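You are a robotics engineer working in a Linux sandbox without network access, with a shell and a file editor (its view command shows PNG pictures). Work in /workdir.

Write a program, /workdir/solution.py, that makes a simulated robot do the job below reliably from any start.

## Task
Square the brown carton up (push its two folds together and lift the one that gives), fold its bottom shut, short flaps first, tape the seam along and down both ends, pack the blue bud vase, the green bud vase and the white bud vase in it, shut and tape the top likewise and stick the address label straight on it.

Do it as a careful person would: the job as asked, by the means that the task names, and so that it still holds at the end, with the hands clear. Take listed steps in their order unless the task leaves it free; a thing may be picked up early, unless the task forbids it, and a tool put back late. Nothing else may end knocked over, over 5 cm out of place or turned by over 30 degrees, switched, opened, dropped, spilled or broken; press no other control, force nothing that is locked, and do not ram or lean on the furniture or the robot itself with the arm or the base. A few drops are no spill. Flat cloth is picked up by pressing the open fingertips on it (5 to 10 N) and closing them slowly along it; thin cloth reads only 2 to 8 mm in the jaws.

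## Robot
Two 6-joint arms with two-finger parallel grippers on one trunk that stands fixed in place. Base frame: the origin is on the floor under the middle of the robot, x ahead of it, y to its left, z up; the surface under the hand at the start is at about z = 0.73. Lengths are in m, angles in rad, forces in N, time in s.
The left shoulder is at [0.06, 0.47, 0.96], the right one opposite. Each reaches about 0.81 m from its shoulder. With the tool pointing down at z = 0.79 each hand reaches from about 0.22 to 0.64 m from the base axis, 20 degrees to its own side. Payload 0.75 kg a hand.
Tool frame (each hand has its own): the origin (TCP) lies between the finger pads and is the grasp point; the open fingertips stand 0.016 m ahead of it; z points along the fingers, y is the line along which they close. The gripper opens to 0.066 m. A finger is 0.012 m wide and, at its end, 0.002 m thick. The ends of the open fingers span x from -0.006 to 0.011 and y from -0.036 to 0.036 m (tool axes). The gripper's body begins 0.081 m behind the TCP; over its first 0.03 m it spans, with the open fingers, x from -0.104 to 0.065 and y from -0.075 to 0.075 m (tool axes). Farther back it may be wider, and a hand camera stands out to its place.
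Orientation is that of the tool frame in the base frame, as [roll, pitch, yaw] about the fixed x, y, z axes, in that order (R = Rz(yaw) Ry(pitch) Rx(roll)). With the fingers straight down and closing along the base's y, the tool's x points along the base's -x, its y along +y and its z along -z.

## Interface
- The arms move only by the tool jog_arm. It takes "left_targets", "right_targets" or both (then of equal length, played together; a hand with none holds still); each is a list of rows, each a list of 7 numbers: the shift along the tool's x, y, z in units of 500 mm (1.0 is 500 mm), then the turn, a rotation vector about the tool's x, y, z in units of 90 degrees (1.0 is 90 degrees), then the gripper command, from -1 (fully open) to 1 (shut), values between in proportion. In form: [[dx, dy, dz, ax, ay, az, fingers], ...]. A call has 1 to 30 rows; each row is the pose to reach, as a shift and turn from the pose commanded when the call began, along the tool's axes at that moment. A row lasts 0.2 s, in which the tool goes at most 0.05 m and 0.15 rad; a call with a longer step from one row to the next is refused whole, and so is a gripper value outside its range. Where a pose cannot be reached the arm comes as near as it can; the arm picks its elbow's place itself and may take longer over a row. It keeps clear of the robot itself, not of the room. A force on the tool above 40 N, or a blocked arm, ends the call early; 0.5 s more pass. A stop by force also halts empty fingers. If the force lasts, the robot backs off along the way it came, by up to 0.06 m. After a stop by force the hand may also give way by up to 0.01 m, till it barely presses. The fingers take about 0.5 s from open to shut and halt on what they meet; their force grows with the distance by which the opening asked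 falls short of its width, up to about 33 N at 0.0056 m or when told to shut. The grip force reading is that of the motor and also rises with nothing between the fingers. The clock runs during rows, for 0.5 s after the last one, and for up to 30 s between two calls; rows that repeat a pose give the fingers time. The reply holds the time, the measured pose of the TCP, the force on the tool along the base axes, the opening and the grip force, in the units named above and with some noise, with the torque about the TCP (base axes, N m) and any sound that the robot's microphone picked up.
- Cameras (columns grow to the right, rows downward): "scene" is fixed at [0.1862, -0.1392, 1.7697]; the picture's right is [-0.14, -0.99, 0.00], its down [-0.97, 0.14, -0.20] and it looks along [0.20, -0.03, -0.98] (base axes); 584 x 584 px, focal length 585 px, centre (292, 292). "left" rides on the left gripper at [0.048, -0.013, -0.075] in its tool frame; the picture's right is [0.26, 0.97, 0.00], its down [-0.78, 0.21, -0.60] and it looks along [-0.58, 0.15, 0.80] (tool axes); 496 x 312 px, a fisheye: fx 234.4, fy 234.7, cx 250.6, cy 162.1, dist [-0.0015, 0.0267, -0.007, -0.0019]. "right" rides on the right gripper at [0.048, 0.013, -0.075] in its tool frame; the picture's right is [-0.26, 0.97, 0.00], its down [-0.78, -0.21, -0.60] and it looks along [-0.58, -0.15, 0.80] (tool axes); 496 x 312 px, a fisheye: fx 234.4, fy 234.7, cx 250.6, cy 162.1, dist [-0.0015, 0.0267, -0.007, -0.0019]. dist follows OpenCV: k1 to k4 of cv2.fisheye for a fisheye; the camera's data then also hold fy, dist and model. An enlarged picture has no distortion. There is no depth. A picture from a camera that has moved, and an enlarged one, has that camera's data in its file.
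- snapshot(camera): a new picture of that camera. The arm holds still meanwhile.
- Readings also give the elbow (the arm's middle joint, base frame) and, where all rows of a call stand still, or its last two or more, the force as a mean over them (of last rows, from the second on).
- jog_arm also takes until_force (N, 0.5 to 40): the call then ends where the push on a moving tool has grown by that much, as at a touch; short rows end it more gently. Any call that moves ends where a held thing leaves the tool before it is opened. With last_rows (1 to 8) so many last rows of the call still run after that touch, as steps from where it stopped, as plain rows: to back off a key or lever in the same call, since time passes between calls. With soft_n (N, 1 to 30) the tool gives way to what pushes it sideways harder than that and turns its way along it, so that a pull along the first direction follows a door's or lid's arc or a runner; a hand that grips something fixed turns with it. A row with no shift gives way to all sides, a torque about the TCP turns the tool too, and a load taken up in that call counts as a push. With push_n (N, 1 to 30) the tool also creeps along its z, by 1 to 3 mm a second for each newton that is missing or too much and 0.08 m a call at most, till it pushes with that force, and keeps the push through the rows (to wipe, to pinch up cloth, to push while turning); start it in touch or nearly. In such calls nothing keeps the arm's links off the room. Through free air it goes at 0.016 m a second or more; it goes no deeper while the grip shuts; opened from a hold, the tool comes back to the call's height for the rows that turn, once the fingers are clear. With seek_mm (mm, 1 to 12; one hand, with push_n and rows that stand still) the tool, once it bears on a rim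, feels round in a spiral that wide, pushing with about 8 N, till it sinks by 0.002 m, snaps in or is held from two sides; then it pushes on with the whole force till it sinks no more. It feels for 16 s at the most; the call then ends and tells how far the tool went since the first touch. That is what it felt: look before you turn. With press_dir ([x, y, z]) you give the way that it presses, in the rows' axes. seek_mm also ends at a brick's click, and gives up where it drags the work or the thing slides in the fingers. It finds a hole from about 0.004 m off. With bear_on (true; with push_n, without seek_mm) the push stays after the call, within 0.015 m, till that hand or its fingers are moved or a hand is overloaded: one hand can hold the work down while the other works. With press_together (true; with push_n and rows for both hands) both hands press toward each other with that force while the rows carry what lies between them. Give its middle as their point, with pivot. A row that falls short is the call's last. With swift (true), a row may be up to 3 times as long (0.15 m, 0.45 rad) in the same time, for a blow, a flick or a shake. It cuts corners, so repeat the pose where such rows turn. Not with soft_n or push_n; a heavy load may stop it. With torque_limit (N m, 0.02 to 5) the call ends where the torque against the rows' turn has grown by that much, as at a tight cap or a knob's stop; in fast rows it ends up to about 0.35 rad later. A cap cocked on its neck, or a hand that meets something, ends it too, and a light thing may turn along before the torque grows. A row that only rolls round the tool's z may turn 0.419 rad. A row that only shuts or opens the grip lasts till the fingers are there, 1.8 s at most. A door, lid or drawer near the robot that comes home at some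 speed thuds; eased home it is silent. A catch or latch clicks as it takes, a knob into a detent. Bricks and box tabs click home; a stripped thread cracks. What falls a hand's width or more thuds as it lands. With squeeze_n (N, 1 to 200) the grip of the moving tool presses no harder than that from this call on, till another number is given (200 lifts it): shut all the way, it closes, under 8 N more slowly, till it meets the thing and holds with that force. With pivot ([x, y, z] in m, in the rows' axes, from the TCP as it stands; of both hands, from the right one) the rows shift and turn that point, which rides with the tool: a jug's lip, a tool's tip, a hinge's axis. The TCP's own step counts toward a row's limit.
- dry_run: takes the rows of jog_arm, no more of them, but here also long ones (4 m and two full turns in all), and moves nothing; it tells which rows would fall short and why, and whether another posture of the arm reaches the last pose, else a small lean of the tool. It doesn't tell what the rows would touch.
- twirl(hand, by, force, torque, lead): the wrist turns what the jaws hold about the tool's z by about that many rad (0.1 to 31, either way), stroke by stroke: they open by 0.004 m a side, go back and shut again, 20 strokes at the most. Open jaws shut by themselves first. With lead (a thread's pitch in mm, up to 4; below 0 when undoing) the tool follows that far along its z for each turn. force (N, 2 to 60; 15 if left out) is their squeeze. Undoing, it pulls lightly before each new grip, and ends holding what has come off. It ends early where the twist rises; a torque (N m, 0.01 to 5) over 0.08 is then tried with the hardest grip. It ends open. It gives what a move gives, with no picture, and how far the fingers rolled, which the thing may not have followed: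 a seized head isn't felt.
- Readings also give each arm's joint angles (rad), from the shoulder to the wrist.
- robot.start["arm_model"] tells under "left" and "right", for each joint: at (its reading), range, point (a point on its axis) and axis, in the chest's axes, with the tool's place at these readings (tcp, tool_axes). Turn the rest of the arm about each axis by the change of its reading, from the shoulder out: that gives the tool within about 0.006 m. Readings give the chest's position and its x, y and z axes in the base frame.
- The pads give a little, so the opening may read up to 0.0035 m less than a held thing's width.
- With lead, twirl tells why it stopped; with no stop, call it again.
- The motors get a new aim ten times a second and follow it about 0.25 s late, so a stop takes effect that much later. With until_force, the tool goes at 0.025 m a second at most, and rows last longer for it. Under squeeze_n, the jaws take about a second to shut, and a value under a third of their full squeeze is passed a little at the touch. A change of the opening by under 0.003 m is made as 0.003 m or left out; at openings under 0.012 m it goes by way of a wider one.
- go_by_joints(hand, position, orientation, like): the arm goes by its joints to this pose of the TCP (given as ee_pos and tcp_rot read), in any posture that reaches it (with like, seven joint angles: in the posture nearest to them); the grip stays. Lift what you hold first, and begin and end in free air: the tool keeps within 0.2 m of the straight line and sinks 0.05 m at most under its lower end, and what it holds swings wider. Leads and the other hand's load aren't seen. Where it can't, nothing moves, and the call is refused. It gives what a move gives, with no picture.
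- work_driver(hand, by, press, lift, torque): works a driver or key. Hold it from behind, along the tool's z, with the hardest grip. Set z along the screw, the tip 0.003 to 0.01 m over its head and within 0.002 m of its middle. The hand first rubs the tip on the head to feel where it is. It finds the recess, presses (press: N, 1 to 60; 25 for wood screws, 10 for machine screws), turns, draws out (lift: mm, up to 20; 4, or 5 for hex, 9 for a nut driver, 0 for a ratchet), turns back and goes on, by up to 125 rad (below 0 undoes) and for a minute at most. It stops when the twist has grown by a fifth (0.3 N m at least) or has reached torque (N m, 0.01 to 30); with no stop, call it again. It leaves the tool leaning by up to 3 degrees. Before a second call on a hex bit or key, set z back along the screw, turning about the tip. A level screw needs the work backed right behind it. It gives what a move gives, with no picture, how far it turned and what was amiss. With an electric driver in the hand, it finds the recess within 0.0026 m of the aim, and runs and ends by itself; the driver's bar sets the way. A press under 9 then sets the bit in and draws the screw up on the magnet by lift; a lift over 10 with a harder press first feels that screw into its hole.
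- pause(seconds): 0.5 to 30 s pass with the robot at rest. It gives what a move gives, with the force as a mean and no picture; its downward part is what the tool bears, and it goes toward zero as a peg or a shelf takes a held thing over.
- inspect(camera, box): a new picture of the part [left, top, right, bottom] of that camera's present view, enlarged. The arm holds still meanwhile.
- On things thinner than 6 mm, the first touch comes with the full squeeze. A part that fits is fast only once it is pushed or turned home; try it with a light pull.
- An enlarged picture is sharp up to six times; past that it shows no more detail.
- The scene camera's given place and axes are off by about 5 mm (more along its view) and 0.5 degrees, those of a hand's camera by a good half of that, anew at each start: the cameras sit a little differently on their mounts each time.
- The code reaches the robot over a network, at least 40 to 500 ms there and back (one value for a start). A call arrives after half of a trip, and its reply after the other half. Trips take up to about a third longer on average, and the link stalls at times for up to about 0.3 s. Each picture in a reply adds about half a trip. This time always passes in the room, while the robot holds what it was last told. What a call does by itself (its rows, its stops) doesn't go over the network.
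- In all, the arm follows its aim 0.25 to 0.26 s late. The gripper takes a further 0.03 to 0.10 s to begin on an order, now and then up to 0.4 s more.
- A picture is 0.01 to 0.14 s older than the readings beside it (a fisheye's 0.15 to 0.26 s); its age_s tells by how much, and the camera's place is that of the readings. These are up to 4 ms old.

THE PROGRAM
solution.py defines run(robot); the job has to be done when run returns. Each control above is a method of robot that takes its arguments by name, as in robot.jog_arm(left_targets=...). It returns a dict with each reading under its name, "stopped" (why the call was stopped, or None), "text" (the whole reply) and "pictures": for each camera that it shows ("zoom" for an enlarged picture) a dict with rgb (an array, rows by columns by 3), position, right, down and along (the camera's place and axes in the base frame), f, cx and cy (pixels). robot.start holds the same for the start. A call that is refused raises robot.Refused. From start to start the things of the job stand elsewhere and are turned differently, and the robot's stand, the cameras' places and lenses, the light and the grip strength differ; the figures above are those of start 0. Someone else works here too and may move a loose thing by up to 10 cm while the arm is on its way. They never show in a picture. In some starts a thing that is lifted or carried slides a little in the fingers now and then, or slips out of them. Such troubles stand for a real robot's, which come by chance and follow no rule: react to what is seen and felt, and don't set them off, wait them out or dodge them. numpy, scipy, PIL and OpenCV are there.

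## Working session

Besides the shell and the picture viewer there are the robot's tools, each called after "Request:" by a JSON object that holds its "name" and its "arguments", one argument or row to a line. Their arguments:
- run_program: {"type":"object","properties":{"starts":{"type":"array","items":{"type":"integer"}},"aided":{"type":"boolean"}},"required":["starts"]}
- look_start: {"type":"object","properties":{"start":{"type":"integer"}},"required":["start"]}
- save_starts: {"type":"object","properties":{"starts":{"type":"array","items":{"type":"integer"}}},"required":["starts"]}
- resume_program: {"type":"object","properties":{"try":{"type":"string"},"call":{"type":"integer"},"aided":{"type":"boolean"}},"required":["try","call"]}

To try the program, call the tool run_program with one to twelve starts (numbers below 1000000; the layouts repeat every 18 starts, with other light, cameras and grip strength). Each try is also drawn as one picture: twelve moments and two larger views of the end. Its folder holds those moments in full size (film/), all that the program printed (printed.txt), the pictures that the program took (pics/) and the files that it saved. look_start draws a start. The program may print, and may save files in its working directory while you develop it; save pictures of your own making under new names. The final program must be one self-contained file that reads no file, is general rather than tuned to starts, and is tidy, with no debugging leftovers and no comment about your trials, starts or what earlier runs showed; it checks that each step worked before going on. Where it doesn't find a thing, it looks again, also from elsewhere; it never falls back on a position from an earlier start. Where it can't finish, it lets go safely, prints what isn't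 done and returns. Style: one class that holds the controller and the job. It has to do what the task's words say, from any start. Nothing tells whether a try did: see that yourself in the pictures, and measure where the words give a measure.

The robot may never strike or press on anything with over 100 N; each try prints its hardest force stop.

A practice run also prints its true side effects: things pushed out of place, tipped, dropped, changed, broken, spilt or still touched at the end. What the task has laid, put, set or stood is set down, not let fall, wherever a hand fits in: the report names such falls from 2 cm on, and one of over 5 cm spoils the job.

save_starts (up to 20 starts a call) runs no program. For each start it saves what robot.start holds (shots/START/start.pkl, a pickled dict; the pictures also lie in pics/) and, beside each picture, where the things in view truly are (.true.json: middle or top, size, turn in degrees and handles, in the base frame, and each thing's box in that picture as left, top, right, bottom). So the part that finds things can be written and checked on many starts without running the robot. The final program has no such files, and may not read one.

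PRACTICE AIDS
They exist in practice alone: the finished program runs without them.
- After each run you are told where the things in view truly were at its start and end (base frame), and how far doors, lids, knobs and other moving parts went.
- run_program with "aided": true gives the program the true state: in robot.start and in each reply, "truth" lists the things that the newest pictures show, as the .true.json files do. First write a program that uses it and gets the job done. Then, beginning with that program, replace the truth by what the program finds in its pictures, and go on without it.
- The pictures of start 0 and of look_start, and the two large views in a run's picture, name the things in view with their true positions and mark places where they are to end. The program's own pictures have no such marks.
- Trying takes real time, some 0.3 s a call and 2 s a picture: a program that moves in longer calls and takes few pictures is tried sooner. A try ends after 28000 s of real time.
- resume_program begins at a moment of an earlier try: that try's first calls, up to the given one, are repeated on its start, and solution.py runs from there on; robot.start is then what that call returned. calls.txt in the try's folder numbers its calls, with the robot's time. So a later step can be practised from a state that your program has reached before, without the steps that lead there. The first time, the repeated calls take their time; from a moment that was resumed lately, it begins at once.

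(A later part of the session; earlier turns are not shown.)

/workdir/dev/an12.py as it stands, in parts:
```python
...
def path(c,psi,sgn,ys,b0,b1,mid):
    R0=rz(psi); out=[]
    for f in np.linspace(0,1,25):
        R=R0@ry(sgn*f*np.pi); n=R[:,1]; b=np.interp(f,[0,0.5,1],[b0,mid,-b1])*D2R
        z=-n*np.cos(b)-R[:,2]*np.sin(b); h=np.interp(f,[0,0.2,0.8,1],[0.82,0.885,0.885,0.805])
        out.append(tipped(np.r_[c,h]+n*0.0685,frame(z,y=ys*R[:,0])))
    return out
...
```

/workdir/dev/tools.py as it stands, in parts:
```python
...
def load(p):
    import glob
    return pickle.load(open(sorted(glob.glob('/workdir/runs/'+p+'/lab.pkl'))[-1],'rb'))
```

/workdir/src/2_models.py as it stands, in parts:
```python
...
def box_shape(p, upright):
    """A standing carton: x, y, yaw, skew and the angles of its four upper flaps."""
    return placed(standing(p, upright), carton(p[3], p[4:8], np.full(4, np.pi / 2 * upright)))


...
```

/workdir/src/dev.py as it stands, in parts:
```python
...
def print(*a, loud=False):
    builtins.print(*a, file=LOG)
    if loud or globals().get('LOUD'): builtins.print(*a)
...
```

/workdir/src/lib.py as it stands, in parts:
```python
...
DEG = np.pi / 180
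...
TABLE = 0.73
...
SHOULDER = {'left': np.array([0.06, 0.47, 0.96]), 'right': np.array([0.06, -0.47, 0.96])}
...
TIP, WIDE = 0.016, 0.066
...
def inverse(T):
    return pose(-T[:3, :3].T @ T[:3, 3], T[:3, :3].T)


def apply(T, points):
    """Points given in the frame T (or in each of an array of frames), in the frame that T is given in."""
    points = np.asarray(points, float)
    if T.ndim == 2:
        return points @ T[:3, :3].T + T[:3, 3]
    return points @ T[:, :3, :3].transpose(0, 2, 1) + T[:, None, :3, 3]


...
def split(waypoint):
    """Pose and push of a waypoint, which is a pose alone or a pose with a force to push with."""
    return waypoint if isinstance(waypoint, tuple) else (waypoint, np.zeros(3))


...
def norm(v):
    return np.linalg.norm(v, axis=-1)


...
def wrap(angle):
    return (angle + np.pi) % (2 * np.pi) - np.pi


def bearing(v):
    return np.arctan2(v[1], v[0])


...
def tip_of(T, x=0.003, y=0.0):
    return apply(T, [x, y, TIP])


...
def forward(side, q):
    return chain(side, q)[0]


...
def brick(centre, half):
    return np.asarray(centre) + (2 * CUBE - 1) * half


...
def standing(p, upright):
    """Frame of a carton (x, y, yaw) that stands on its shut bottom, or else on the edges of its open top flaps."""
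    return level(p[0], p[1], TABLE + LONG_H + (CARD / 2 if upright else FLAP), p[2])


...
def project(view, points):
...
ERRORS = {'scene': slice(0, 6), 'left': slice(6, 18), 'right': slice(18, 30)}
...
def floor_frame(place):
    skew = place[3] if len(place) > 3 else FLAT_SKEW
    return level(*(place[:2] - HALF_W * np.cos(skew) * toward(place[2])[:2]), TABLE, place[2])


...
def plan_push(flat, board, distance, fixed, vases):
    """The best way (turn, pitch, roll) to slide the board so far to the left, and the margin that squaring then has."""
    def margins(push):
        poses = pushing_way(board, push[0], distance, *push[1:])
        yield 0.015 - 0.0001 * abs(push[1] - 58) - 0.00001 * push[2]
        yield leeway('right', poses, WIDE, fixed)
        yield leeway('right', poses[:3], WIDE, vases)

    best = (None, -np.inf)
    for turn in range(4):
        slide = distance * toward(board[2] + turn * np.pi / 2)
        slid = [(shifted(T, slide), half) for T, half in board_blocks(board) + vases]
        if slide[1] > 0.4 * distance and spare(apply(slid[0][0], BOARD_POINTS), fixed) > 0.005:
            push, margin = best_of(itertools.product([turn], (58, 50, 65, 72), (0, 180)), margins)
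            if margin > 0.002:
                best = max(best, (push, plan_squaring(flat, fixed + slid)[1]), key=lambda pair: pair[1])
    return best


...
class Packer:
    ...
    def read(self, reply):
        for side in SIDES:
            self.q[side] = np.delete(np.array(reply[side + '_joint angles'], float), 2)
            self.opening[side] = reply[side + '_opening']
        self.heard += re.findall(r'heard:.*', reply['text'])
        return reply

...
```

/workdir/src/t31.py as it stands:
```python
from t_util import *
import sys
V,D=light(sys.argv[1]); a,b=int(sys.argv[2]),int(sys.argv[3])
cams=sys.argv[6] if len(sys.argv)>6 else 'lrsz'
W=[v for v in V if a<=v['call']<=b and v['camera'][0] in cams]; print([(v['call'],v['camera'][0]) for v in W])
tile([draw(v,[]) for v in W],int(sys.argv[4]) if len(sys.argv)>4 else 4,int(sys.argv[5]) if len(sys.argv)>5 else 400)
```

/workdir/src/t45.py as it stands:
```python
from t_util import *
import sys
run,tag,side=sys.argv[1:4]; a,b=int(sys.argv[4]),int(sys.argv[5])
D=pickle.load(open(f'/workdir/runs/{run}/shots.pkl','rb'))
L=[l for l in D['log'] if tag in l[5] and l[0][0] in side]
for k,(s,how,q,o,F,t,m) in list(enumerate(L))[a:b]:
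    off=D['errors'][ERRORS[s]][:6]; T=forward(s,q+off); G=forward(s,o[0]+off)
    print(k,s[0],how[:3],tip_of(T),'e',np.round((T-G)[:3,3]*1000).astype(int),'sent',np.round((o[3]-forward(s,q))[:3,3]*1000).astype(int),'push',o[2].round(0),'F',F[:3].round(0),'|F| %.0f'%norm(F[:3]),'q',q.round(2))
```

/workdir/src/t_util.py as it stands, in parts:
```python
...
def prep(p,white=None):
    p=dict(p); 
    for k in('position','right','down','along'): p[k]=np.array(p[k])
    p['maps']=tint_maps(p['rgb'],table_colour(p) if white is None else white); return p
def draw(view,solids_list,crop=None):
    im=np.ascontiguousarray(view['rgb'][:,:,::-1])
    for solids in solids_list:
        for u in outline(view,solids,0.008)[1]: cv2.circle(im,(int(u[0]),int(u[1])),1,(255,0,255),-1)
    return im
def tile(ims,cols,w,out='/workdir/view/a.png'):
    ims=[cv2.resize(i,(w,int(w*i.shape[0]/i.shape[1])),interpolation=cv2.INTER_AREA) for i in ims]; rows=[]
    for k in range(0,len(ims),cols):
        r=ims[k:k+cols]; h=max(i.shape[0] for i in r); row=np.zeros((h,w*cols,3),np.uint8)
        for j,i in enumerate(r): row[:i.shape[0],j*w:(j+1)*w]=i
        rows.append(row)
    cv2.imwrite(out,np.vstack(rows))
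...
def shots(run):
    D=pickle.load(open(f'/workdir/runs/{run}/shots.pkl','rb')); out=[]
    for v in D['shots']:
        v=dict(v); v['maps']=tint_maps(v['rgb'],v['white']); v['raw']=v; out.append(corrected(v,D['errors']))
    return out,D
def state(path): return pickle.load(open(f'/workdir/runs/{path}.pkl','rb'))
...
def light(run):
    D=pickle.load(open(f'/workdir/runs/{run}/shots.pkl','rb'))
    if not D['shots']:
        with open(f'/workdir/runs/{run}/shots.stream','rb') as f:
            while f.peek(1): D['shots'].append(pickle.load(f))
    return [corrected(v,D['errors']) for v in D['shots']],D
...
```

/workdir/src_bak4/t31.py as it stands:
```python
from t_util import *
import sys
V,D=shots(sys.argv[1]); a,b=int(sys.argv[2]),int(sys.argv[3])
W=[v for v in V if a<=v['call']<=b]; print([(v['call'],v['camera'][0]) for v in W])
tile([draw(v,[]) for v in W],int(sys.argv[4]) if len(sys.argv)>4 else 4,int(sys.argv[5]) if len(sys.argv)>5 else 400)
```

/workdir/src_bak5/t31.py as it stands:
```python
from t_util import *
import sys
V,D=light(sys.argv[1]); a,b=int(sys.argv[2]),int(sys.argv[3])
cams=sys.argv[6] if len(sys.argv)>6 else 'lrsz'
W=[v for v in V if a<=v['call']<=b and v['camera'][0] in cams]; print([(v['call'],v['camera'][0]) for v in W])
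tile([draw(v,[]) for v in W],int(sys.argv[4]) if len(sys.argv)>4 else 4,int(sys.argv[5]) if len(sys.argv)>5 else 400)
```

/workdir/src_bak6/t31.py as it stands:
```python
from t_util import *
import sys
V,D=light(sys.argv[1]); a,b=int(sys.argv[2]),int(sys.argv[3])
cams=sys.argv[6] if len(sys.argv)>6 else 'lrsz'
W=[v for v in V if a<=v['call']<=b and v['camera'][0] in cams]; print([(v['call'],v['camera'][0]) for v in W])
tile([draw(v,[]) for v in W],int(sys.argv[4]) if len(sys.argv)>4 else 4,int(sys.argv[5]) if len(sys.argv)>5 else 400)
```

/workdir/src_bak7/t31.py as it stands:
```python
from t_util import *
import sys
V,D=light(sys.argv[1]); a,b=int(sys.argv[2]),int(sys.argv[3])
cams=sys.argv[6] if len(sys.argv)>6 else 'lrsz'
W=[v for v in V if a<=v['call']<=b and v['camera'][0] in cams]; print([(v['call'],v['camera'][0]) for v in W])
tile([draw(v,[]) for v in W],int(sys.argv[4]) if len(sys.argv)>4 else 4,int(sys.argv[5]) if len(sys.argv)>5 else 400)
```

View /workdir/view/a.png

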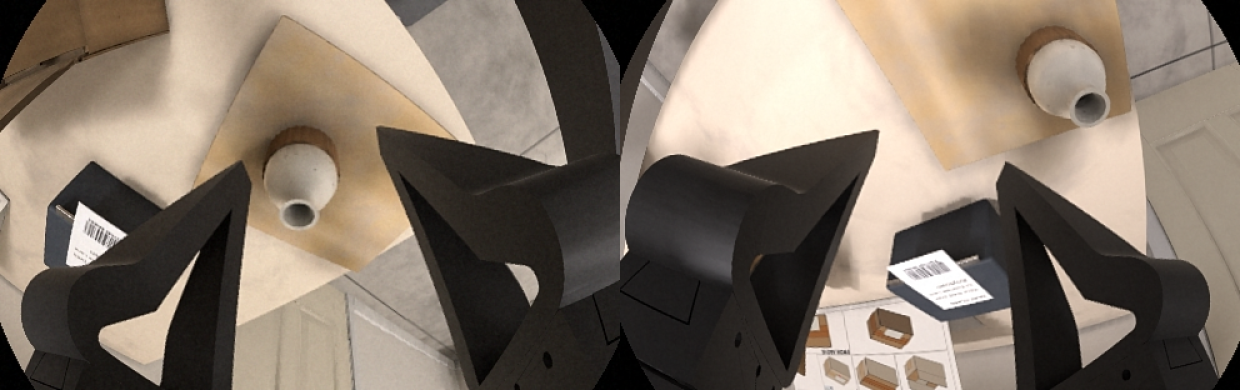

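```bash
cd /workdir/src; python3 - <<'EOF'
from t_util import *
ims=[]
for run,a,b in (('123_start4027',640,725),('123_start4024',790,870)):
    V,D=light(run); W=[v for v in V if a<=v['call']<=b and v['camera']=='scene']
    out=[]
    for v in W:
        c=project(v,np.array([0.35,0.1,0.76])); s=0.17*v['f']/norm(np.array([0.35,0.1,0.76])-v['position'])
        if c[0]-s*.6<0 or c[1]-s*.6<0 or c[0]+s*.6>584 or c[1]+s*.6>584: continue
        M=np.array([[100/s,0,100-c[0]*100/s],[0,100/s,100-c[1]*100/s]]); im=cv2.warpAffine(np.ascontiguousarray(v['rgb'][:,:,::-1]),M,(200,200))
        cv2.putText(im,str(v['call']),(2,14),0,0.5,(0,0,255),1); out.append(im)
    ims+=(out+[np.zeros((200,200,3),np.uint8)]*6)[:6]
tile(ims,6,200)
import glob
for d in sorted(glob.glob('/workdir/runs/1[012][1483]_start4*')):
    try: D=pickle.load(open(d+'/shots.pkl','rb'))
    except Exception: continue
    row=[]
    for s,how,q,o,F,t,m in D['log']:
        if 'squaring' in t and how=='jog':
            off=D['errors'][ERRORS[s]][:6]; y=-WIDE/2*(s=='right')
            g=tip_of(forward(s,o[0]+off),0.002,y)
            if abs(g[2]-TABLE+0.004)<0.001: row.append('%s z%.1f F%.0f r%.2f'%(s[0],1000*(tip_of(forward(s,q+off),0.002,y)[2]-TABLE),norm(F[:3]),norm((g-SHOULDER[s])[:2])))
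    print(d[-13:],row[:2])
EOF
```

```text
101_start4000 ['l z1.1 F25 r0.66', 'r z1.7 F37 r0.30']
101_start4001 ['l z1.9 F24 r0.59', 'r z1.1 F27 r0.37']
101_start4002 ['l z0.3 F22 r0.64', 'r z1.3 F33 r0.31']
101_start4003 ['l z0.1 F20 r0.67', 'r z0.7 F26 r0.36']
101_start4004 ['l z-0.3 F18 r0.60', 'r z0.8 F34 r0.28']
101_start4005 ['l z0.2 F21 r0.52', 'r z1.3 F33 r0.35']
103_start4003 []
104_start4006 ['l z0.7 F20 r0.56', 'r z2.7 F36 r0.31']
104_start4007 ['l z0.2 F17 r0.64', 'r z1.5 F30 r0.35']
104_start4008 ['l z1.2 F24 r0.66', 'r z1.2 F30 r0.30']
104_start4009 ['l z0.7 F20 r0.65', 'r z0.4 F33 r0.32']
104_start4010 ['l z-1.6 F16 r0.64', 'r z2.5 F28 r0.47']
104_start4011 ['l z-0.8 F18 r0.62', 'r z1.1 F38 r0.28']
108_start4007 []
111_start4006 []
113_start4007 []
114_start4006 []
118_start4013 ['l z0.1 F20 r0.62', 'r z1.1 F29 r0.31']
118_start4015 ['l z1.0 F24 r0.61', 'r z0.8 F25 r0.39']
118_start4016 ['l z3.4 F25 r0.64', 'r z1.1 F25 r0.35']
118_start4017 ['l z0.3 F21 r0.66', 'r z0.8 F24 r0.35']
118_start4018 ['l z-0.8 F22 r0.66', 'r z1.2 F32 r0.30']
118_start4020 ['l z-0.4 F28 r0.65', 'r z0.5 F27 r0.32']
118_start4021 ['l z1.7 F23 r0.67', 'r z1.4 F25 r0.36']
118_start4022 ['l z-0.9 F15 r0.59', 'r z0.8 F37 r0.29']
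118_start4023 ['l z0.3 F20 r0.52', 'r z1.2 F28 r0.35']
121_start4022 []
123_start4024 ['l z-1.0 F16 r0.57', 'r z2.8 F37 r0.31']
123_start4025 ['l z-0.1 F21 r0.64', 'r z1.2 F29 r0.34']
123_start4026 ['l z0.9 F26 r0.66', 'r z1.5 F34 r0.31']
123_start4027 ['l z1.5 F20 r0.65', 'r z0.9 F27 r0.31']
123_start4028 ['l z-0.0 F21 r0.63', 'r z1.9 F22 r0.47']
123_start4029 []
```

View /workdir/view/a.png

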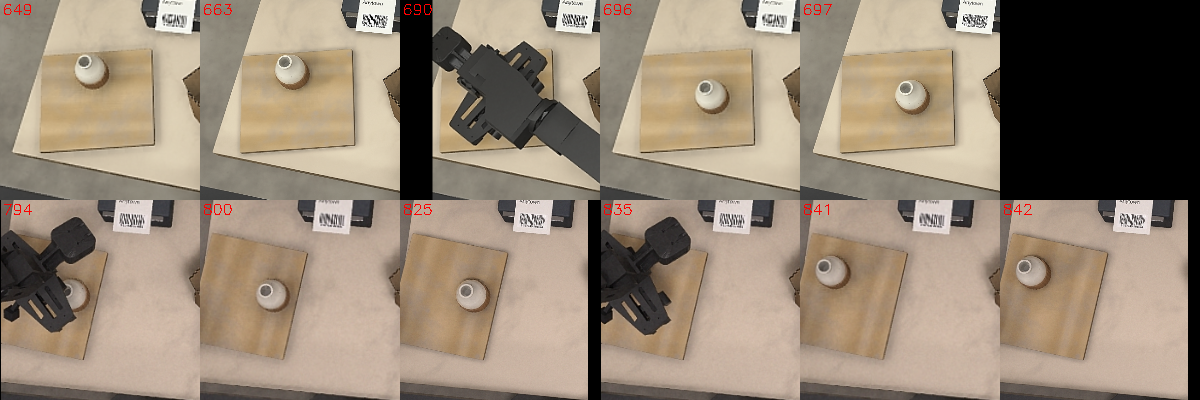

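```bash
cd /workdir/src; python3 t31.py 123_start4024 455 462 2 560; grep -a -n "^   gun \[\|slip" ../runs/123_start4024/log.txt | sed -n '22,34p' | cut -c1-130
```

```text
[(461, 's'), (462, 's')]
86:   gun [-0.01   0.013 85.     2.     3.   ] [-0.009 -0.     0.012] []
87:   slip [ 0.53  -0.004 -0.17 ] [-0.181  0.152  0.379] 0.9743589743589743
89:   gun [ 0.022  0.013 82.     0.     6.   ] [0.024 0.    0.011] ['heard: rip']
90:   gun [ 0.022  0.012 82.     2.     3.   ] [ 0.023 -0.002  0.012] []
91:   gun [ 0.054  0.012 70.     0.     6.   ] [0.052 0.002 0.01 ] ['heard: rip']
92:   gun [ 0.054  0.011 70.     2.     3.   ] [ 0.055 -0.002  0.011] []
93:   gun [ 0.083  0.011 59.     0.     6.   ] [0.082 0.001 0.01 ] ['heard: rip']
94:   gun [ 0.083  0.01  59.     2.     3.   ] [0.084 0.001 0.01 ] []
95:   slip [0.02  0.129 0.01 ] [ 0.086 -0.21  -0.293] 0.9743589743589743
96:   gun [ 0.136  0.014 40.   ] [ 0.133 -0.001  0.017] []
98:   gun [ 0.14  -0.012 23.   ] [ 0.137  0.001 -0.007] []
100:   gun [ 0.14  -0.012 23.   ] [ 0.136  0.    -0.006] ['heard: snap, rip']
101:   slip [-0.704 -1.009 -1.766] [-0.699 -1.778  1.969] 0.972972972972973
```

View /workdir/view/a.png

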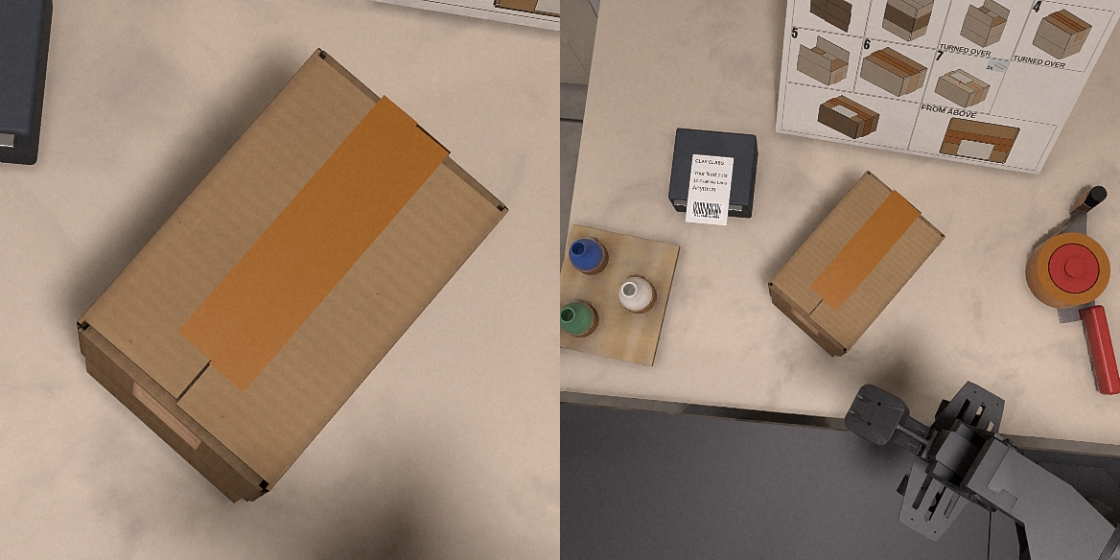

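```bash
cd /workdir/src; python3 - <<'EOF'
from t_util import *
V,D=light('123_start4025'); d=state('123_start4025/m3')
W=[v for v in V if 197<=v['call']<=240 and v['camera']=='scene']; print([v['call'] for v in W])
tile([draw(v,[box_shape(d['box'],False)]) for v in W[1:3]],2,600)
EOF
python3 t45.py 123_start4025 'spreading the b' l 0 20; cat 2_models.py
```

```text
[200, 203, 217, 226, 237]
0 l joi [0.164 0.246 0.986] e [-2  2  0] sent [0 0 6] push [0. 0. 0.] F [ 3. -6. -1.] |F| 6 q [ 1.1  -0.34  2.13  0.    1.36 -0.  ]
1 l joi [0.164 0.246 0.986] e [-2  2  0] sent [0 0 6] push [0. 0. 0.] F [ 3. -5. -0.] |F| 6 q [ 1.1  -0.34  2.13  0.    1.36 -0.  ]
2 l joi [ 0.274 -0.016  0.976] e [0 0 0] sent [ 1 -5  8] push [0. 0. 0.] F [-4. 12. -1.] |F| 13 q [ 1.18  0.18  1.74 -0.11  0.53  0.09]
3 l joi [0.166 0.244 0.986] e [0 0 0] sent [-1  3  5] push [0. 0. 0.] F [  5. -11.   1.] |F| 12 q [ 1.1  -0.34  2.12  0.    1.36 -0.  ]
4 l jog [0.165 0.246 0.986] e [-1  2  0] sent [0 1 6] push [0. 0. 0.] F [ 3. -7.  1.] |F| 8 q [ 1.1  -0.34  2.12  0.    1.37 -0.  ]
5 l joi [ 0.4   -0.112  0.998] e [0 0 0] sent [ 1 -3 11] push [0. 0. 0.] F [-9. 21. -3.] |F| 23 q [ 1.16  0.7   0.86 -0.51  0.92  0.68]
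6 l jog [ 0.403 -0.121  0.968] e [-1 -1  0] sent [2 0 5] push [0. 0. 0.] F [ 1. -3.  6.] |F| 7 q [ 1.16  0.75  0.87 -0.53  0.87  0.72]
7 l jog [ 0.417 -0.132  0.938] e [0 1 0] sent [ 3 -3 11] push [0. 0. 0.] F [-11.  23.  -2.] |F| 25 q [ 1.15  0.86  0.78 -0.52  0.85  0.7 ]
8 l jog [ 0.427 -0.12   0.937] e [ 1  1 -1] sent [ 5  3 38] push [ 1.  1. -0.] F [  6. -15.  -4.] |F| 17 q [ 1.12  0.82  0.86 -0.52  0.82  0.7 ]
9 l jog [ 0.427 -0.114  0.933] e [-7 -3 -2] sent [19 13 32] push [ 2.  3. -2.] F [  6. -29.   0.] |F| 30 q [ 1.11  0.79  0.93 -0.51  0.76  0.7 ]
10 l jog [ 0.417 -0.134  0.937] e [ 1  0 -1] sent [ 0 -3 11] push [0. 0. 0.] F [-10.  25.  -2.] |F| 27 q [ 1.15  0.87  0.76 -0.52  0.86  0.7 ]
11 l jog [ 0.415 -0.132  1.002] e [ 0 -1 -5] sent [ 0  0 15] push [0. 0. 0.] F [-9. 22. -6.] |F| 25 q [ 1.15  0.88  0.52 -0.45  1.07  0.58]
12 l joi [0.166 0.244 0.986] e [0 0 0] sent [-1  2  6] push [0. 0. 0.] F [  5. -10.   1.] |F| 12 q [ 1.1  -0.34  2.12 -0.    1.36  0.  ]
13 l jog [0.166 0.246 0.986] e [0 2 0] sent [-1  0  6] push [0. 0. 0.] F [ 3. -8. -1.] |F| 9 q [ 1.09 -0.34  2.13  0.    1.36 -0.  ]
14 l joi [ 0.268 -0.02   0.976] e [ 0  0 -1] sent [ 2 -5  8] push [0. 0. 0.] F [-4. 12. -1.] |F| 13 q [ 1.19  0.19  1.73 -0.11  0.54  0.1 ]
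15 l joi [0.166 0.244 0.986] e [0 0 0] sent [-1  2  5] push [0. 0. 0.] F [  3. -12.   1.] |F| 12 q [ 1.1  -0.34  2.12 -0.    1.36  0.01]
# ---------------------------------------------------------------- shapes of the things, each a list of convex solids

CUBE = grid((0, 1), (0, 1), (0, 1))
RING = np.array([toward(angle) for angle in np.arange(20) * np.pi / 10])
VASE_HEIGHT, VASE_RADIUS, BOARD_TOP, LABEL_Z = 0.07, 0.0265, TABLE + 0.012, TABLE + 0.075
LABEL_HALF = np.array([0.051, 0.03, 0.0001])
BOARD_HALF, FEEDER_HALF = np.array([0.095, 0.085, 0.006]), np.array([0.06, 0.06, 0.0375])
GUN_Z = TABLE + 0.029
GUN_HUB, GUN_HANDLE = np.array([-0.106, 0.06, 0.0]), np.array([-0.227, 0.033, 0.0])


def brick(centre, half):
    return np.asarray(centre) + (2 * CUBE - 1) * half


def drum(centre, *rings):
    """A round solid through the rings (radius, height)."""
    return np.vstack([centre + RING * radius + Z * height for radius, height in rings])


def placed(T, solids):
    return [apply(T, solid) for solid in solids]


def carton(skew, upper, lower):
    """Walls and flaps in the carton's frame; the flaps' angles, inward, go near, front, far, back."""
    u, v = X * HALF_L, toward(skew) * HALF_W
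    corners, solids = [u - v, u + v, v - u, -u - v, u - v], []
    for k in range(4):
        start, edge, height = corners[k], corners[k + 1] - corners[k], LONG_H if k % 2 else SHORT_H
        along = edge / np.hypot(edge[0], edge[1])
        out = np.array([along[1], -along[0], 0])
        solids.append(start - Z * height + CUBE @ [edge, 2 * height * Z, out * CARD])
        for up, angle in ((Z, upper[k]), (-Z, lower[k])):
            reach, face = up * np.cos(angle) - out * np.sin(angle), out * np.cos(angle) + up * np.sin(angle)
            hinge = start + along * 0.004 + (out - face) * CARD / 2 + up * height
            solids.append(hinge + CUBE @ [edge - along * 0.008, reach * FLAP, face * CARD])
    return solids


def lying(x, y, yaw, skew):
    """Frame of a carton that lies on a long wall; its upper flaps are those toward the robot."""
    return pose([x, y, TABLE + CARD + HALF_W * np.sin(skew)], spin(2, yaw) @ spin(0, np.pi / 2))


FLAT_CARTON = carton(FLAT_SKEW, np.zeros(4), np.zeros(4))


def flat_shape(p):
    return placed(lying(*p, FLAT_SKEW), FLAT_CARTON)


def tube_shape(p, shut):
    return placed(lying(*p), carton(p[3], np.zeros(4), np.full(4, np.pi / 2 * shut)))


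def standing(p, upright):
    """Frame of a carton (x, y, yaw) that stands on its shut bottom, or else on the edges of its open top flaps."""
    return level(p[0], p[1], TABLE + LONG_H + (CARD / 2 if upright else FLAP), p[2])


def box_shape(p, upright):
    """A standing carton: x, y, yaw, skew and the angles of its four upper flaps."""
    return placed(standing(p, upright), carton(p[3], p[4:8], np.full(4, np.pi / 2 * upright)))


def board_shape(p):
    return placed(level(p[0], p[1], TABLE + BOARD_HALF[2], p[2]), [brick(0 * Z, BOARD_HALF)])


def feeder_shape(p):
    return placed(level(p[0], p[1], (TABLE + LABEL_Z) / 2, p[2]), [brick(0 * Z, FEEDER_HALF)])


def label_shape(p, height=LABEL_Z):
    return placed(level(p[0], p[1], height, p[2]), [brick(0 * Z, LABEL_HALF)])


def held_label_shape(p):
    """The free part of a label that the hand holds: place and yaw of its far end, its lean and that end's height."""
    return placed(level(p[0], p[1], p[4], p[2]) @ pose(0 * Z, spin(1, p[3])), [brick(-0.034 * X, LABEL_HALF * [2 / 3, 1, 1])])


# The red parts of the tape gun. Its frame lies in the roller, x toward the nose, z out of the hub.
GUN_RED = [drum(GUN_HUB, (0.037, 0.0235), (0.037, 0.0245)),
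           np.vstack([GUN_HANDLE + octant * ([0.0575, 0.0035, 0.009] + 0.007 * unit(CUBE[1:7])) for octant in 2 * CUBE - 1])]


def gun_shape(p):
    return placed(level(p[0], p[1], GUN_Z, p[2]), GUN_RED)


GLAZE = [drum(0 * Z, (0.0215, 0.025), (0.0232, 0.032), (0.0208, 0.042), (0.0143, 0.051), (0.008, 0.056)),
         drum(0 * Z, (0.0088, 0.056), (0.0088, 0.064)), drum(0 * Z, (0.0112, 0.0685), (0.0112, 0.07))]


def vase_shape(foot, colour):
    """The glazed part of a vase; below it is a brown sleeve. The darker the glaze, the more of its edge is lost in gloss."""
    swell = {'blue': 1.0, 'green': 1.035, 'white': 1.095}[colour]
    return [solid * [swell, swell, 1] + foot for solid in GLAZE]


def vase_blocks(foot):
    return [(pose(foot + 0.022 * Z), (VASE_RADIUS, 0.022)), (pose(foot + 0.055 * Z), (0.014, 0.015))]


def board_blocks(p):
    return [(level(p[0], p[1], TABLE + BOARD_HALF[2], p[2]), BOARD_HALF)]


def feeder_blocks(p):
    frame = level(p[0], p[1], LABEL_Z, p[2])
    return [(frame @ pose([0.032, 0, -FEEDER_HALF[2]]), FEEDER_HALF), (frame, LABEL_HALF)]


def gun_blocks(p):
    frame = level(p[0], p[1], GUN_Z, p[2])
    return [(frame @ pose(GUN_HUB), (0.056, 0.03)), (frame @ pose([-0.22, 0.03, 0]), (0.075, 0.018, 0.03)),
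            (frame @ pose([-0.03, 0.01, 0]), (0.045, 0.028, 0.03))]


def carton_blocks(solids, frame):
    """A block round the carton's solids, along the axes of a frame."""
    corners = apply(inverse(frame), np.vstack(solids))
    return [(frame @ pose((corners.min(axis=0) + corners.max(axis=0)) / 2), np.ptp(corners, axis=0) / 2)]
```

View /workdir/view/a.png

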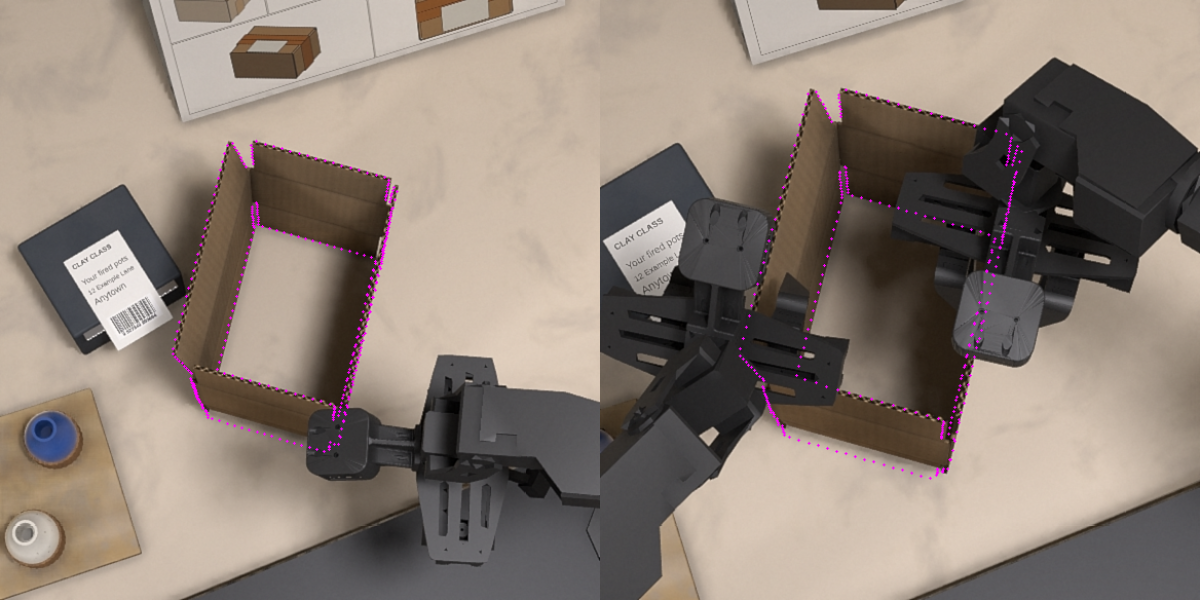

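```bash
cd /workdir/src; python3 - <<'EOF'
from t_util import *
V,D=light('123_start4025'); d=state('123_start4025/m3')
W=[v for v in V if 180<=v['call']<=214 and v['camera']!='scene']; print([v['call'] for v in W])
tile([draw(v,[box_shape(d['box'],False)]) for v in W[-2:]],2,640)
print(D['errors'][ERRORS['scene']], W[0].keys())
EOF
sed -n '/^def refine/,/^def changed/p' 3_vision.py; grep -a -h "   still" ../runs/1{01,04,18,23}_start4*/log.txt | awk '{gsub(/[\[\]]/," "); d=sqrt($2*$2+$3*$3); if (d>2.5 && $NF>0.1) print}' | cut -c1-120 | head -70
```

```text
[189, 194, 206, 210]
[-0.001 -0.006 -0.005  0.001  0.003 -0.003] dict_keys(['position', 'right', 'down', 'along', 'f', 'cx', 'cy', 'fy', 'dist', 'model', 'age_s', 'rgb', 'camera', 'q', 'call', 'truth', 'tag', 'errors', 'white', 'qs'])
def refine(views, tint, shape, guess, spread, reaches=(0.012, 0.006, 0.003)):
    """Fits a shape's numbers to its outline in the views. Gives them, the share of the outline that fits and its spots."""
    guess, spread = np.asarray(guess, float), np.asarray(spread, float)
    p = guess
    for reach in reaches:
        edges = [find_edges(view, tint, shape(p), reach) for view in views]

        def errors(numbers):
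            corners = np.vstack(shape(numbers))
            return np.concatenate([edge_errors(view, corners, found) for view, found in zip(views, edges)])

        def misfit(numbers):
            return np.concatenate([250 * reach * softened(errors(numbers) / (250 * reach)), 3 * (numbers - guess) / spread])

        p = least_squares(misfit, p, x_scale=spread, max_nfev=12).x
    hits = int(np.sum(np.abs(errors(p)) < 2))
    return p, hits / max(1, sum(found['seen'] for found in edges)), hits


def seek(views, tint, shape, guess, reach, turns, cell=0.004):
    """Tries a shape at every place within reach of a guess (x, y, yaw, ...) and every turn; gives the best and its score."""
    guess = np.asarray(guess, float)
    corners = np.vstack(shape(guess))
    height, band = corners[:, 2].mean(), max(3, round(0.02 / cell)) | 1
    half = int((1.5 * norm(corners[:, :2] - guess[:2]).max() + 0.03) / cell)
    slack = int(reach / cell)
    axis = np.arange(-half - slack, half + slack + 1) * cell
    plane = np.stack(np.broadcast_arrays(guess[0] + axis, guess[1] + axis[:, None], height), axis=-1)
    images = [np.nan_to_num(2 * sample(view['maps'][tint], project(view, plane)) - 1) for view in views]
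    best = (-np.inf, guess)
    for turn in turns:
        p = guess + turn * (np.arange(len(guess)) == 2)
        score, solids = 0, shape(p)
        for view, image in zip(views, images):
            inside = np.zeros((2 * half + 1, 2 * half + 1), np.uint8)
            for solid in solids:
                rays = solid - view['position']
                hit = view['position'] + rays * ((height - view['position'][2]) / np.minimum(rays[:, 2:], -0.02))
                cv2.fillConvexPoly(inside, cv2.convexHull(np.round((hit[:, :2] - guess[:2]) / cell + half).astype(np.int32)), 1)
            kernel = np.ones((band, band))
            core, around = inside.astype(np.float32), (cv2.dilate(inside, kernel) - inside).astype(np.float32)
            core -= 0.7 * cv2.erode(inside, kernel)
            score = score + cv2.matchTemplate(image, core / core.sum() - around / max(around.sum(), 1), cv2.TM_CCORR) / 2
        _, top, _, spot = cv2.minMaxLoc(score / len(views))
        if top > best[0]:
            p[:2] += (np.array(spot) - slack) * cell
            best = (top, p)
    return best[1], best[0]


def changed(before, after, blocks):
   still  -10.318   5.56    -0.702 -2.619  0.713  0.235  0.406  1.223  0.7578125
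   still  2.617 4.487   -1.514 -1.036  0.     0.     0.     0.     0.865546218487395
   still  1.141 2.632   -1.704  1.433  0.     0.     0.     0.     0.98989898989899
   still  1.306 2.186   -1.978  1.543  0.     0.     0.     0.     1.0
   still  -7.915  8.694    0.291 -2.707  0.     0.361  4.172  0.282  0.8869047619047619
   still  2.739 2.248   -2.281  1.196  0.     0.     0.     0.     0.8387096774193549
   still  1.673 3.528   -0.811  1.268  0.     0.     0.     0.     0.8686868686868687
   still  2.452 4.442   -1.257  0.697  0.     0.    -0.062  0.     0.7244897959183674
   still  1.312 3.346   -0.772  0.88   0.     0.    -0.386  0.     0.9826086956521739
   still  -6.443  6.666    0.59  -1.749 -2.001 -0.088 -0.264 -0.655  0.755
   still  2.744 3.005   -1.846  0.517  0.     0.    -0.062  0.     1.0
   still  -0.45  10.108   -1.239 -6.004 -2.501 -2.261  0.681  0.412  0.8967391304347826
   still  3.788 6.023   -1.353  1.158  0.     0.     0.     0.     0.7244897959183674
   still  10.927 -3.534     2.373  -1.675 -10.701  -0.482   8.733   5.407  0.5493827160493827
   still  -7.814 13.58     0.784 -5.896 -9.921 -1.118  1.022  0.652  0.5989583333333334
   still  -4.9    4.715    0.309 -3.101  0.    -0.052  0.373  0.286  0.975609756097561
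   still  -3.928  2.588    0.015  1.924  0.     0.673 -4.852 -0.423  0.8364779874213837
   still  -4.167  2.728   -0.029  1.983  0.     0.671 -3.92  -0.553  0.8881987577639752
   still  -3.991  2.583   -0.021  1.824  0.     0.645 -4.451 -0.252  0.9056603773584906
   still  -0.933  2.797   -0.787  3.521  0.    -1.019 -0.179 -0.101  0.9555555555555556
   still  -3.44   2.279    0.064  2.82   0.    -3.077 -0.062 -6.086  0.8901098901098901
   still  -11.165  11.009    0.641 -3.228 -1.224 -0.141  2.742  0.681  0.6770186335403726
   still  3.395 3.423   -1.699  0.365  0.    -0.275  0.522 -0.7    0.8306451612903226
   still  -3.131  1.434   -0.359  0.133  0.     0.817 -3.188 -0.735  0.956989247311828
   still  -3.098  1.967   -0.196 -2.08   0.     0.12  -1.848 -1.173  0.9387755102040817
   still  -3.376  1.756   -0.299 -1.173  0.     0.7   -2.109 -1.046  0.9236111111111112
   still  -3.231  1.543   -0.261 -1.67   0.     0.778 -4.199 -1.139  0.8993288590604027
   still  -3.462  1.694   -0.32  -0.081  0.     1.027 -2.857 -0.972  0.9640287769784173
   still  -3.292  1.96    -0.289  0.012  0.     0.795 -4.234 -0.839  0.9516129032258065
   still  -1.555  7.259    0.821  2.909  0.    -1.689 -0.253 -1.78   0.96
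   still  -3.291  2.245   -0.137  2.273  0.    -0.673 -0.076 -3.038  0.8191489361702128
   still   0.827 -3.32     0.187 -0.157  0.     1.069  0.098 -1.099  0.8529411764705882
   still  -3.226 14.016    0.208 -5.912 -0.063  0.146  0.809 -1.222  0.8118811881188119
   still  3.406 4.594   -2.495 -0.025  0.     0.    -0.612  0.     1.0
   still  1.932 3.844   -1.26   0.88   0.     0.     0.515  0.     0.9140625
   still  3.022 2.704   -3.024  0.198  0.     0.     0.     0.     0.8387096774193549
   still  2.051 3.399   -2.115  0.867  0.     0.     0.     0.     1.0
   still  3.086 2.939   -3.387  0.697  0.     0.     0.     0.     0.7319587628865979
   still  -8.687  6.786    1.08  -0.987 -0.304  2.425  2.163  0.215  0.9777777777777777
   still  1.421 2.442   -4.479 -0.416  0.     0.     0.     0.     0.888
   still  -3.177  2.556   -0.546 -3.376  0.    -0.548  0.097  1.391  0.8507462686567164
   still  3.68  2.429   -3.572 -0.418  0.     0.     0.     0.     0.897196261682243
   still  -7.629  5.826   -0.13  -1.795 -1.906  0.132  4.164  0.022  0.9103448275862069
   still  2.    4.221   -2.163  0.385  0.     0.     0.     0.     0.8151260504201681
   still  1.6   3.464   -1.102  0.525  0.     0.     0.     0.     0.7127659574468085
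   still  -8.07   9.386    0.562 -2.375 -0.022  0.     0.    -1.206  0.9381443298969072
   still  2.281 3.861   -1.188  1.07   0.     0.     0.     0.     0.8220338983050848
   still  1.792 3.932   -1.567  0.796  0.     0.     0.     0.     1.0
   still  -5.764  3.957   -0.843 -1.102 -1.894 -0.006  4.133  1.402  0.9180327868852459
   still  3.111 1.742   -3.039 -0.431  0.     0.     0.     0.     0.7413793103448276
   still  1.131 3.651   -2.48   1.966  0.     0.     0.     0.03   0.9473684210526315
   still  -3.523  5.9     -0.343 -1.44  -0.239 -0.08   4.603  1.994  0.8214285714285714
   still  4.51  6.858   -2.125  1.509  0.     0.     0.     0.     0.8145161290322581
   still  -3.835  4.753    0.631 -1.949  1.24   0.241  3.993 -0.31   0.9619565217391305
   still  3.416 4.783   -2.632  0.568  0.     0.     0.     0.     0.7722772277227723
   still  1.48  3.363   -2.075  1.091  0.     0.     0.     0.     0.9876543209876543
   still  -3.513 15.155    0.254 -4.727 -2.195 -1.503  1.819 -0.322  0.7121212121212122
   still  2.506 4.698   0.679 0.178 0.    0.    0.    0.     0.9787234042553191
   still   7.678 -5.24    -0.555  1.095 -8.017 -0.001  7.718  0.102  0.5273972602739726
   still  -7.75   8.129   -0.111 -2.335 -4.917 -0.706  6.253  0.857  0.9050632911392406
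   still  1.892 4.083   -1.737  0.743  0.     0.     0.     0.     0.801980198019802
   still  -3.159  3.703    0.625 -1.624 -3.72  -0.229 -0.026  0.904  0.9187817258883249
   still  4.169 4.232   -3.745  0.848  0.     0.     0.     0.     0.7524752475247525
   still  -0.665  2.538    0.353 -1.943 -0.477 -1.38   2.125  1.774  0.9225806451612903
   still  3.462 5.004   -0.882  0.631  0.     0.     0.     0.     0.8416666666666667
   still  0.417 3.013   -1.058  1.066  0.     0.     0.     0.     1.0
   still   0.724 10.49    -2.795 -5.806  1.956 -0.199 -0.408 -0.392  0.9577464788732394
   still  4.359 5.787   -0.937  0.997  0.     0.     0.     0.127  0.8467741935483871
   still  1.625 3.288   -0.998  1.191  0.     0.     0.     0.     0.9896907216494846
```

View /workdir/view/a.png

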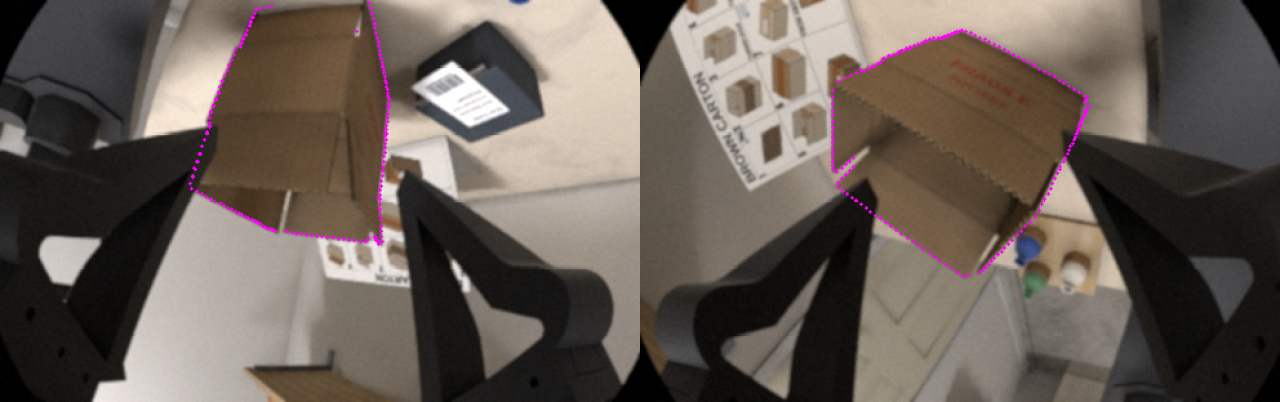

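```bash
cd /workdir/src; cat > t46.py <<'EOF'
from t_util import *
import sys,re,os
def nums(l): return np.array([float(x) for x in re.findall(r'-?\d+\.?\d*(?:e-?\d+)?',l)])
for d in sorted(sum((glob.glob('/workdir/runs/%s_start*'%r) for r in sys.argv[1:]),[])):
    L=open(d+'/log.txt',errors='ignore').read().split('\n'); out=d[-9:]; step=0; flat=site=None
    for l in L:
        if l.startswith('STEP'): step=int(l.split()[1])
        if l.startswith('   dragged'): n=nums(l); flat=(n[3:6]+n[6:9])*[.001,.001,DEG]
        if l.startswith('   site'): site=nums(l)[:3]
        if l.startswith('   tube') and step==1 and flat is not None:
            n=nums(l); G=floor_frame(flat); F=floor_frame(np.r_[n[:2],n[2:4]*DEG]); D=inverse(G)@F
            out+=' | sq %s %.0f skew %.0f'%(np.round(D[:2,3]*1000).astype(int),bearing(D[:3,0])/DEG,n[3])
        if l.startswith('   tube') and step==6:
            n=nums(l); out+=' | laid %s %.0f'%(np.round(apply(inverse(standing(site,False)),[*n[:2],0])[:2]*1000).astype(int),wrap(n[2]*DEG+np.pi-site[2])/DEG)
            if os.path.exists(d+'/m6.pkl'):
                s=pickle.load(open(d+'/m6.pkl','rb')); P=np.vstack([apply(T,brick(0*Z,h)) for T,h in s['blocks']['feeder']]); P=apply(inverse(standing(site,False)),P); P=P[np.abs(P[:,0])<0.11]
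                out+=' feeder %.3f'%(P[:,1].max() if len(P) else -1)
        if l.startswith('   box') and step in(2,6) and ('laid' in out or step==2): n=nums(l); out+=' stood %s %.0f sk%.0f fl%s'%(np.round((n[:2]-site[:2])*1000).astype(int),n[2]-site[2]/DEG,n[3],np.round(n[[5,7]]).astype(int))
    print(out)
EOF
python3 t46.py 101 104 118 123
```

```text
start4000 | sq [6 1] 0 skew 92 stood [0 4] -1 sk90 fl[ 0 -5] | laid [ -3 -30] 0 feeder -0.184 stood [1 0] -0 sk91 fl[-1 -3]
start4001 | sq [3 0] 0 skew 91 stood [1 1] -1 sk90 fl[-1 -3] | laid [ -1 -51] -0 feeder -0.300 stood [ 4 -1] -0 sk90 fl[ 0 -3]
start4002 | sq [ 2 -2] 1 skew 91 stood [3 0] -1 sk89 fl[-1 -2] | laid [  1 -31] 0 feeder -0.237 stood [-1  3] -0 sk90 fl[-1 -2]
start4003 | sq [7 1] -1 skew 92 stood [4 0] 0 sk90 fl[-2 -4] | laid [  0 -34] 0 feeder -0.148 stood [2 0] -0 sk90 fl[ 0 -3]
start4004 | sq [ 5 -3] 0 skew 92 stood [2 0] -0 sk88 fl[-1  0] | laid [  0 -31] 1 feeder -0.236 stood [0 2] -0 sk89 fl[ 0 -3]
start4005 | sq [7 0] 0 skew 92 stood [3 0] -1 sk90 fl[ 0 -4] | laid [ -1 -33] 1 feeder -0.323 stood [-2  0] -0 sk90 fl[ 0 -2]
start4006 | sq [ 2 -4] 0 skew 91 stood [ 3 -2] -0 sk88 fl[-1 -6]
start4007 | sq [ 15 -23] -17 skew 93 stood [-3  0] -0 sk89 fl[ 0 -3]
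start4008 | sq [5 0] 1 skew 92 stood [2 2] -1 sk90 fl[ 0 -7] | laid [ -1 -29] 1 feeder -0.102 stood [0 0] -0 sk91 fl[ 0 -5]
start4009 | sq [ 6 -2] 2 skew 92 stood [-1  2] -0 sk90 fl[ 0 -4] | laid [ -2 -30] 1 feeder -0.156 stood [ 0 -1] -0 sk90 fl[-1 -4]
start4010 | sq [ 4 -2] -1 skew 92 stood [1 0] -0 sk90 fl[ 0 -5] | laid [103  12] 14 feeder -0.231 stood [ 1 -2] 1 sk90 fl[ -2 -14]
start4011 | sq [ 1 -1] 1 skew 92 stood [-3  3] -0 sk90 fl[-2 -3] | laid [ 4 -6] -1 feeder -0.165 stood [0 0] -1 sk89 fl[ 0 -1]
start4012 | sq [ 5 -2] 0 skew 92 stood [0 0] 0 sk90 fl[ 0 -7] | laid [  4 -92] 2 feeder -0.252 stood [-2  1] -0 sk89 fl[ 1 -4]
start4013 | sq [4 1] 1 skew 92 stood [1 2] -1 sk90 fl[-2 -2] | laid [ -2 -53] 1 feeder -0.201 stood [2 2] -1 sk91 fl[ 1 -2]
start4014 | sq [ 1 -1] 1 skew 92 stood [3 2] 0 sk89 fl[-1 -3]
start4015 | sq [7 0] -0 skew 91 stood [-1  2] -0 sk90 fl[-1 -3] | laid [ -2 -31] 1 feeder -0.168 stood [2 1] 0 sk91 fl[-1 -5]
start4016 | sq [ 6 -2] 1 skew 92 stood [-39 -43] -40 sk88 fl[ 0 -5] stood [-33 -41] -38 sk88 fl[2 0] stood [-46 -58] -38 sk87 fl[-6 -6] stood [-2  4] -2 sk91 fl[-1 -5] | laid [ -4 -33] 2 feeder -0.226 stood [4 3] -0 sk92 fl[-1 -4]
start4017 | sq [ 4 -3] 1 skew 92 stood [-3  2] -1 sk90 fl[ 0 -5] | laid [ -3 -32] -4 feeder -0.212 stood [0 0] -0 sk91 fl[ 1 -4]
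start4018 | sq [ 5 -4] 0 skew 92 stood [2 0] -0 sk90 fl[ 0 -4] | laid [ -1 -32] 1 feeder -0.177 stood [1 1] -1 sk90 fl[ 1 -4]
start4019 | sq [ 2 -1] -0 skew 92 stood [ 1 -1] -0 sk90 fl[ 1 -3]
start4020 | sq [5 2] 0 skew 92 stood [-1  1] -1 sk90 fl[-2 -2] | laid [  0 -31] -0 feeder -0.237 stood [ 4 -1] -0 sk90 fl[ 0 -4]
start4021 | sq [ 2 -2] -1 skew 92 stood [1 3] 0 sk89 fl[-1 -5] | laid [ 0 11] 1 feeder -0.148 stood [ 4 -2] -0 sk91 fl[ 1 -5]
start4022 | sq [5 0] 0 skew 92 stood [ 1 -1] -1 sk89 fl[ 0 -2] | laid [ -1 -58] -1 feeder -0.235 stood [ 4 -2] 0 sk89 fl[ 1 -4]
start4023 | sq [ 8 -2] 1 skew 92 stood [1 2] -1 sk90 fl[-1 -2] | laid [ -3 -32] 0 feeder -0.324 stood [1 1] 0 sk91 fl[ 0 -2]
start4024 | sq [ 1 -2] 1 skew 91 stood [2 1] -1 sk89 fl[-1 -7] | laid [  0 -73] -1 feeder -0.181 stood [ 4 -2] -0 sk89 fl[-1 -2]
start4025 | sq [ 19 -33] -22 skew 93 stood [-1  3] 0 sk87 fl[ -1 -11]
start4026 | sq [ 6 -2] 1 skew 92 stood [1 2] -1 sk90 fl[-3 -8] | laid [-11 -65] -5 feeder -0.101 | laid [ -7 -64] -5 feeder -0.101 stood [21 29] -2 sk91 fl[87 90] | laid [ -7 -65] -5 feeder -0.101 stood [22 31] -2 sk91 fl[57 52] | laid [ -9 -64] -6 feeder -0.101 stood [21 30] -3 sk91 fl[56 52]
start4027 | sq [3 0] -0 skew 92 stood [0 1] 0 sk90 fl[-1 -7] | laid [ -2 -30] 1 feeder -0.156 stood [ 1 -1] -0 sk91 fl[ 0 -4]
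start4028 | sq [ 5 -1] -1 skew 92 stood [ 1 -1] -1 sk89 fl[-1 -8] | laid [  0 -32] -0 feeder -0.229 stood [0 0] -0 sk90 fl[-1 -3]
start4029 | sq [ 4 -3] 0 skew 92 stood [0 1] 0 sk89 fl[-1 -7] | laid [24 25] 10 feeder -0.163 stood [0 1] -0 sk90 fl[-1 -7]
```

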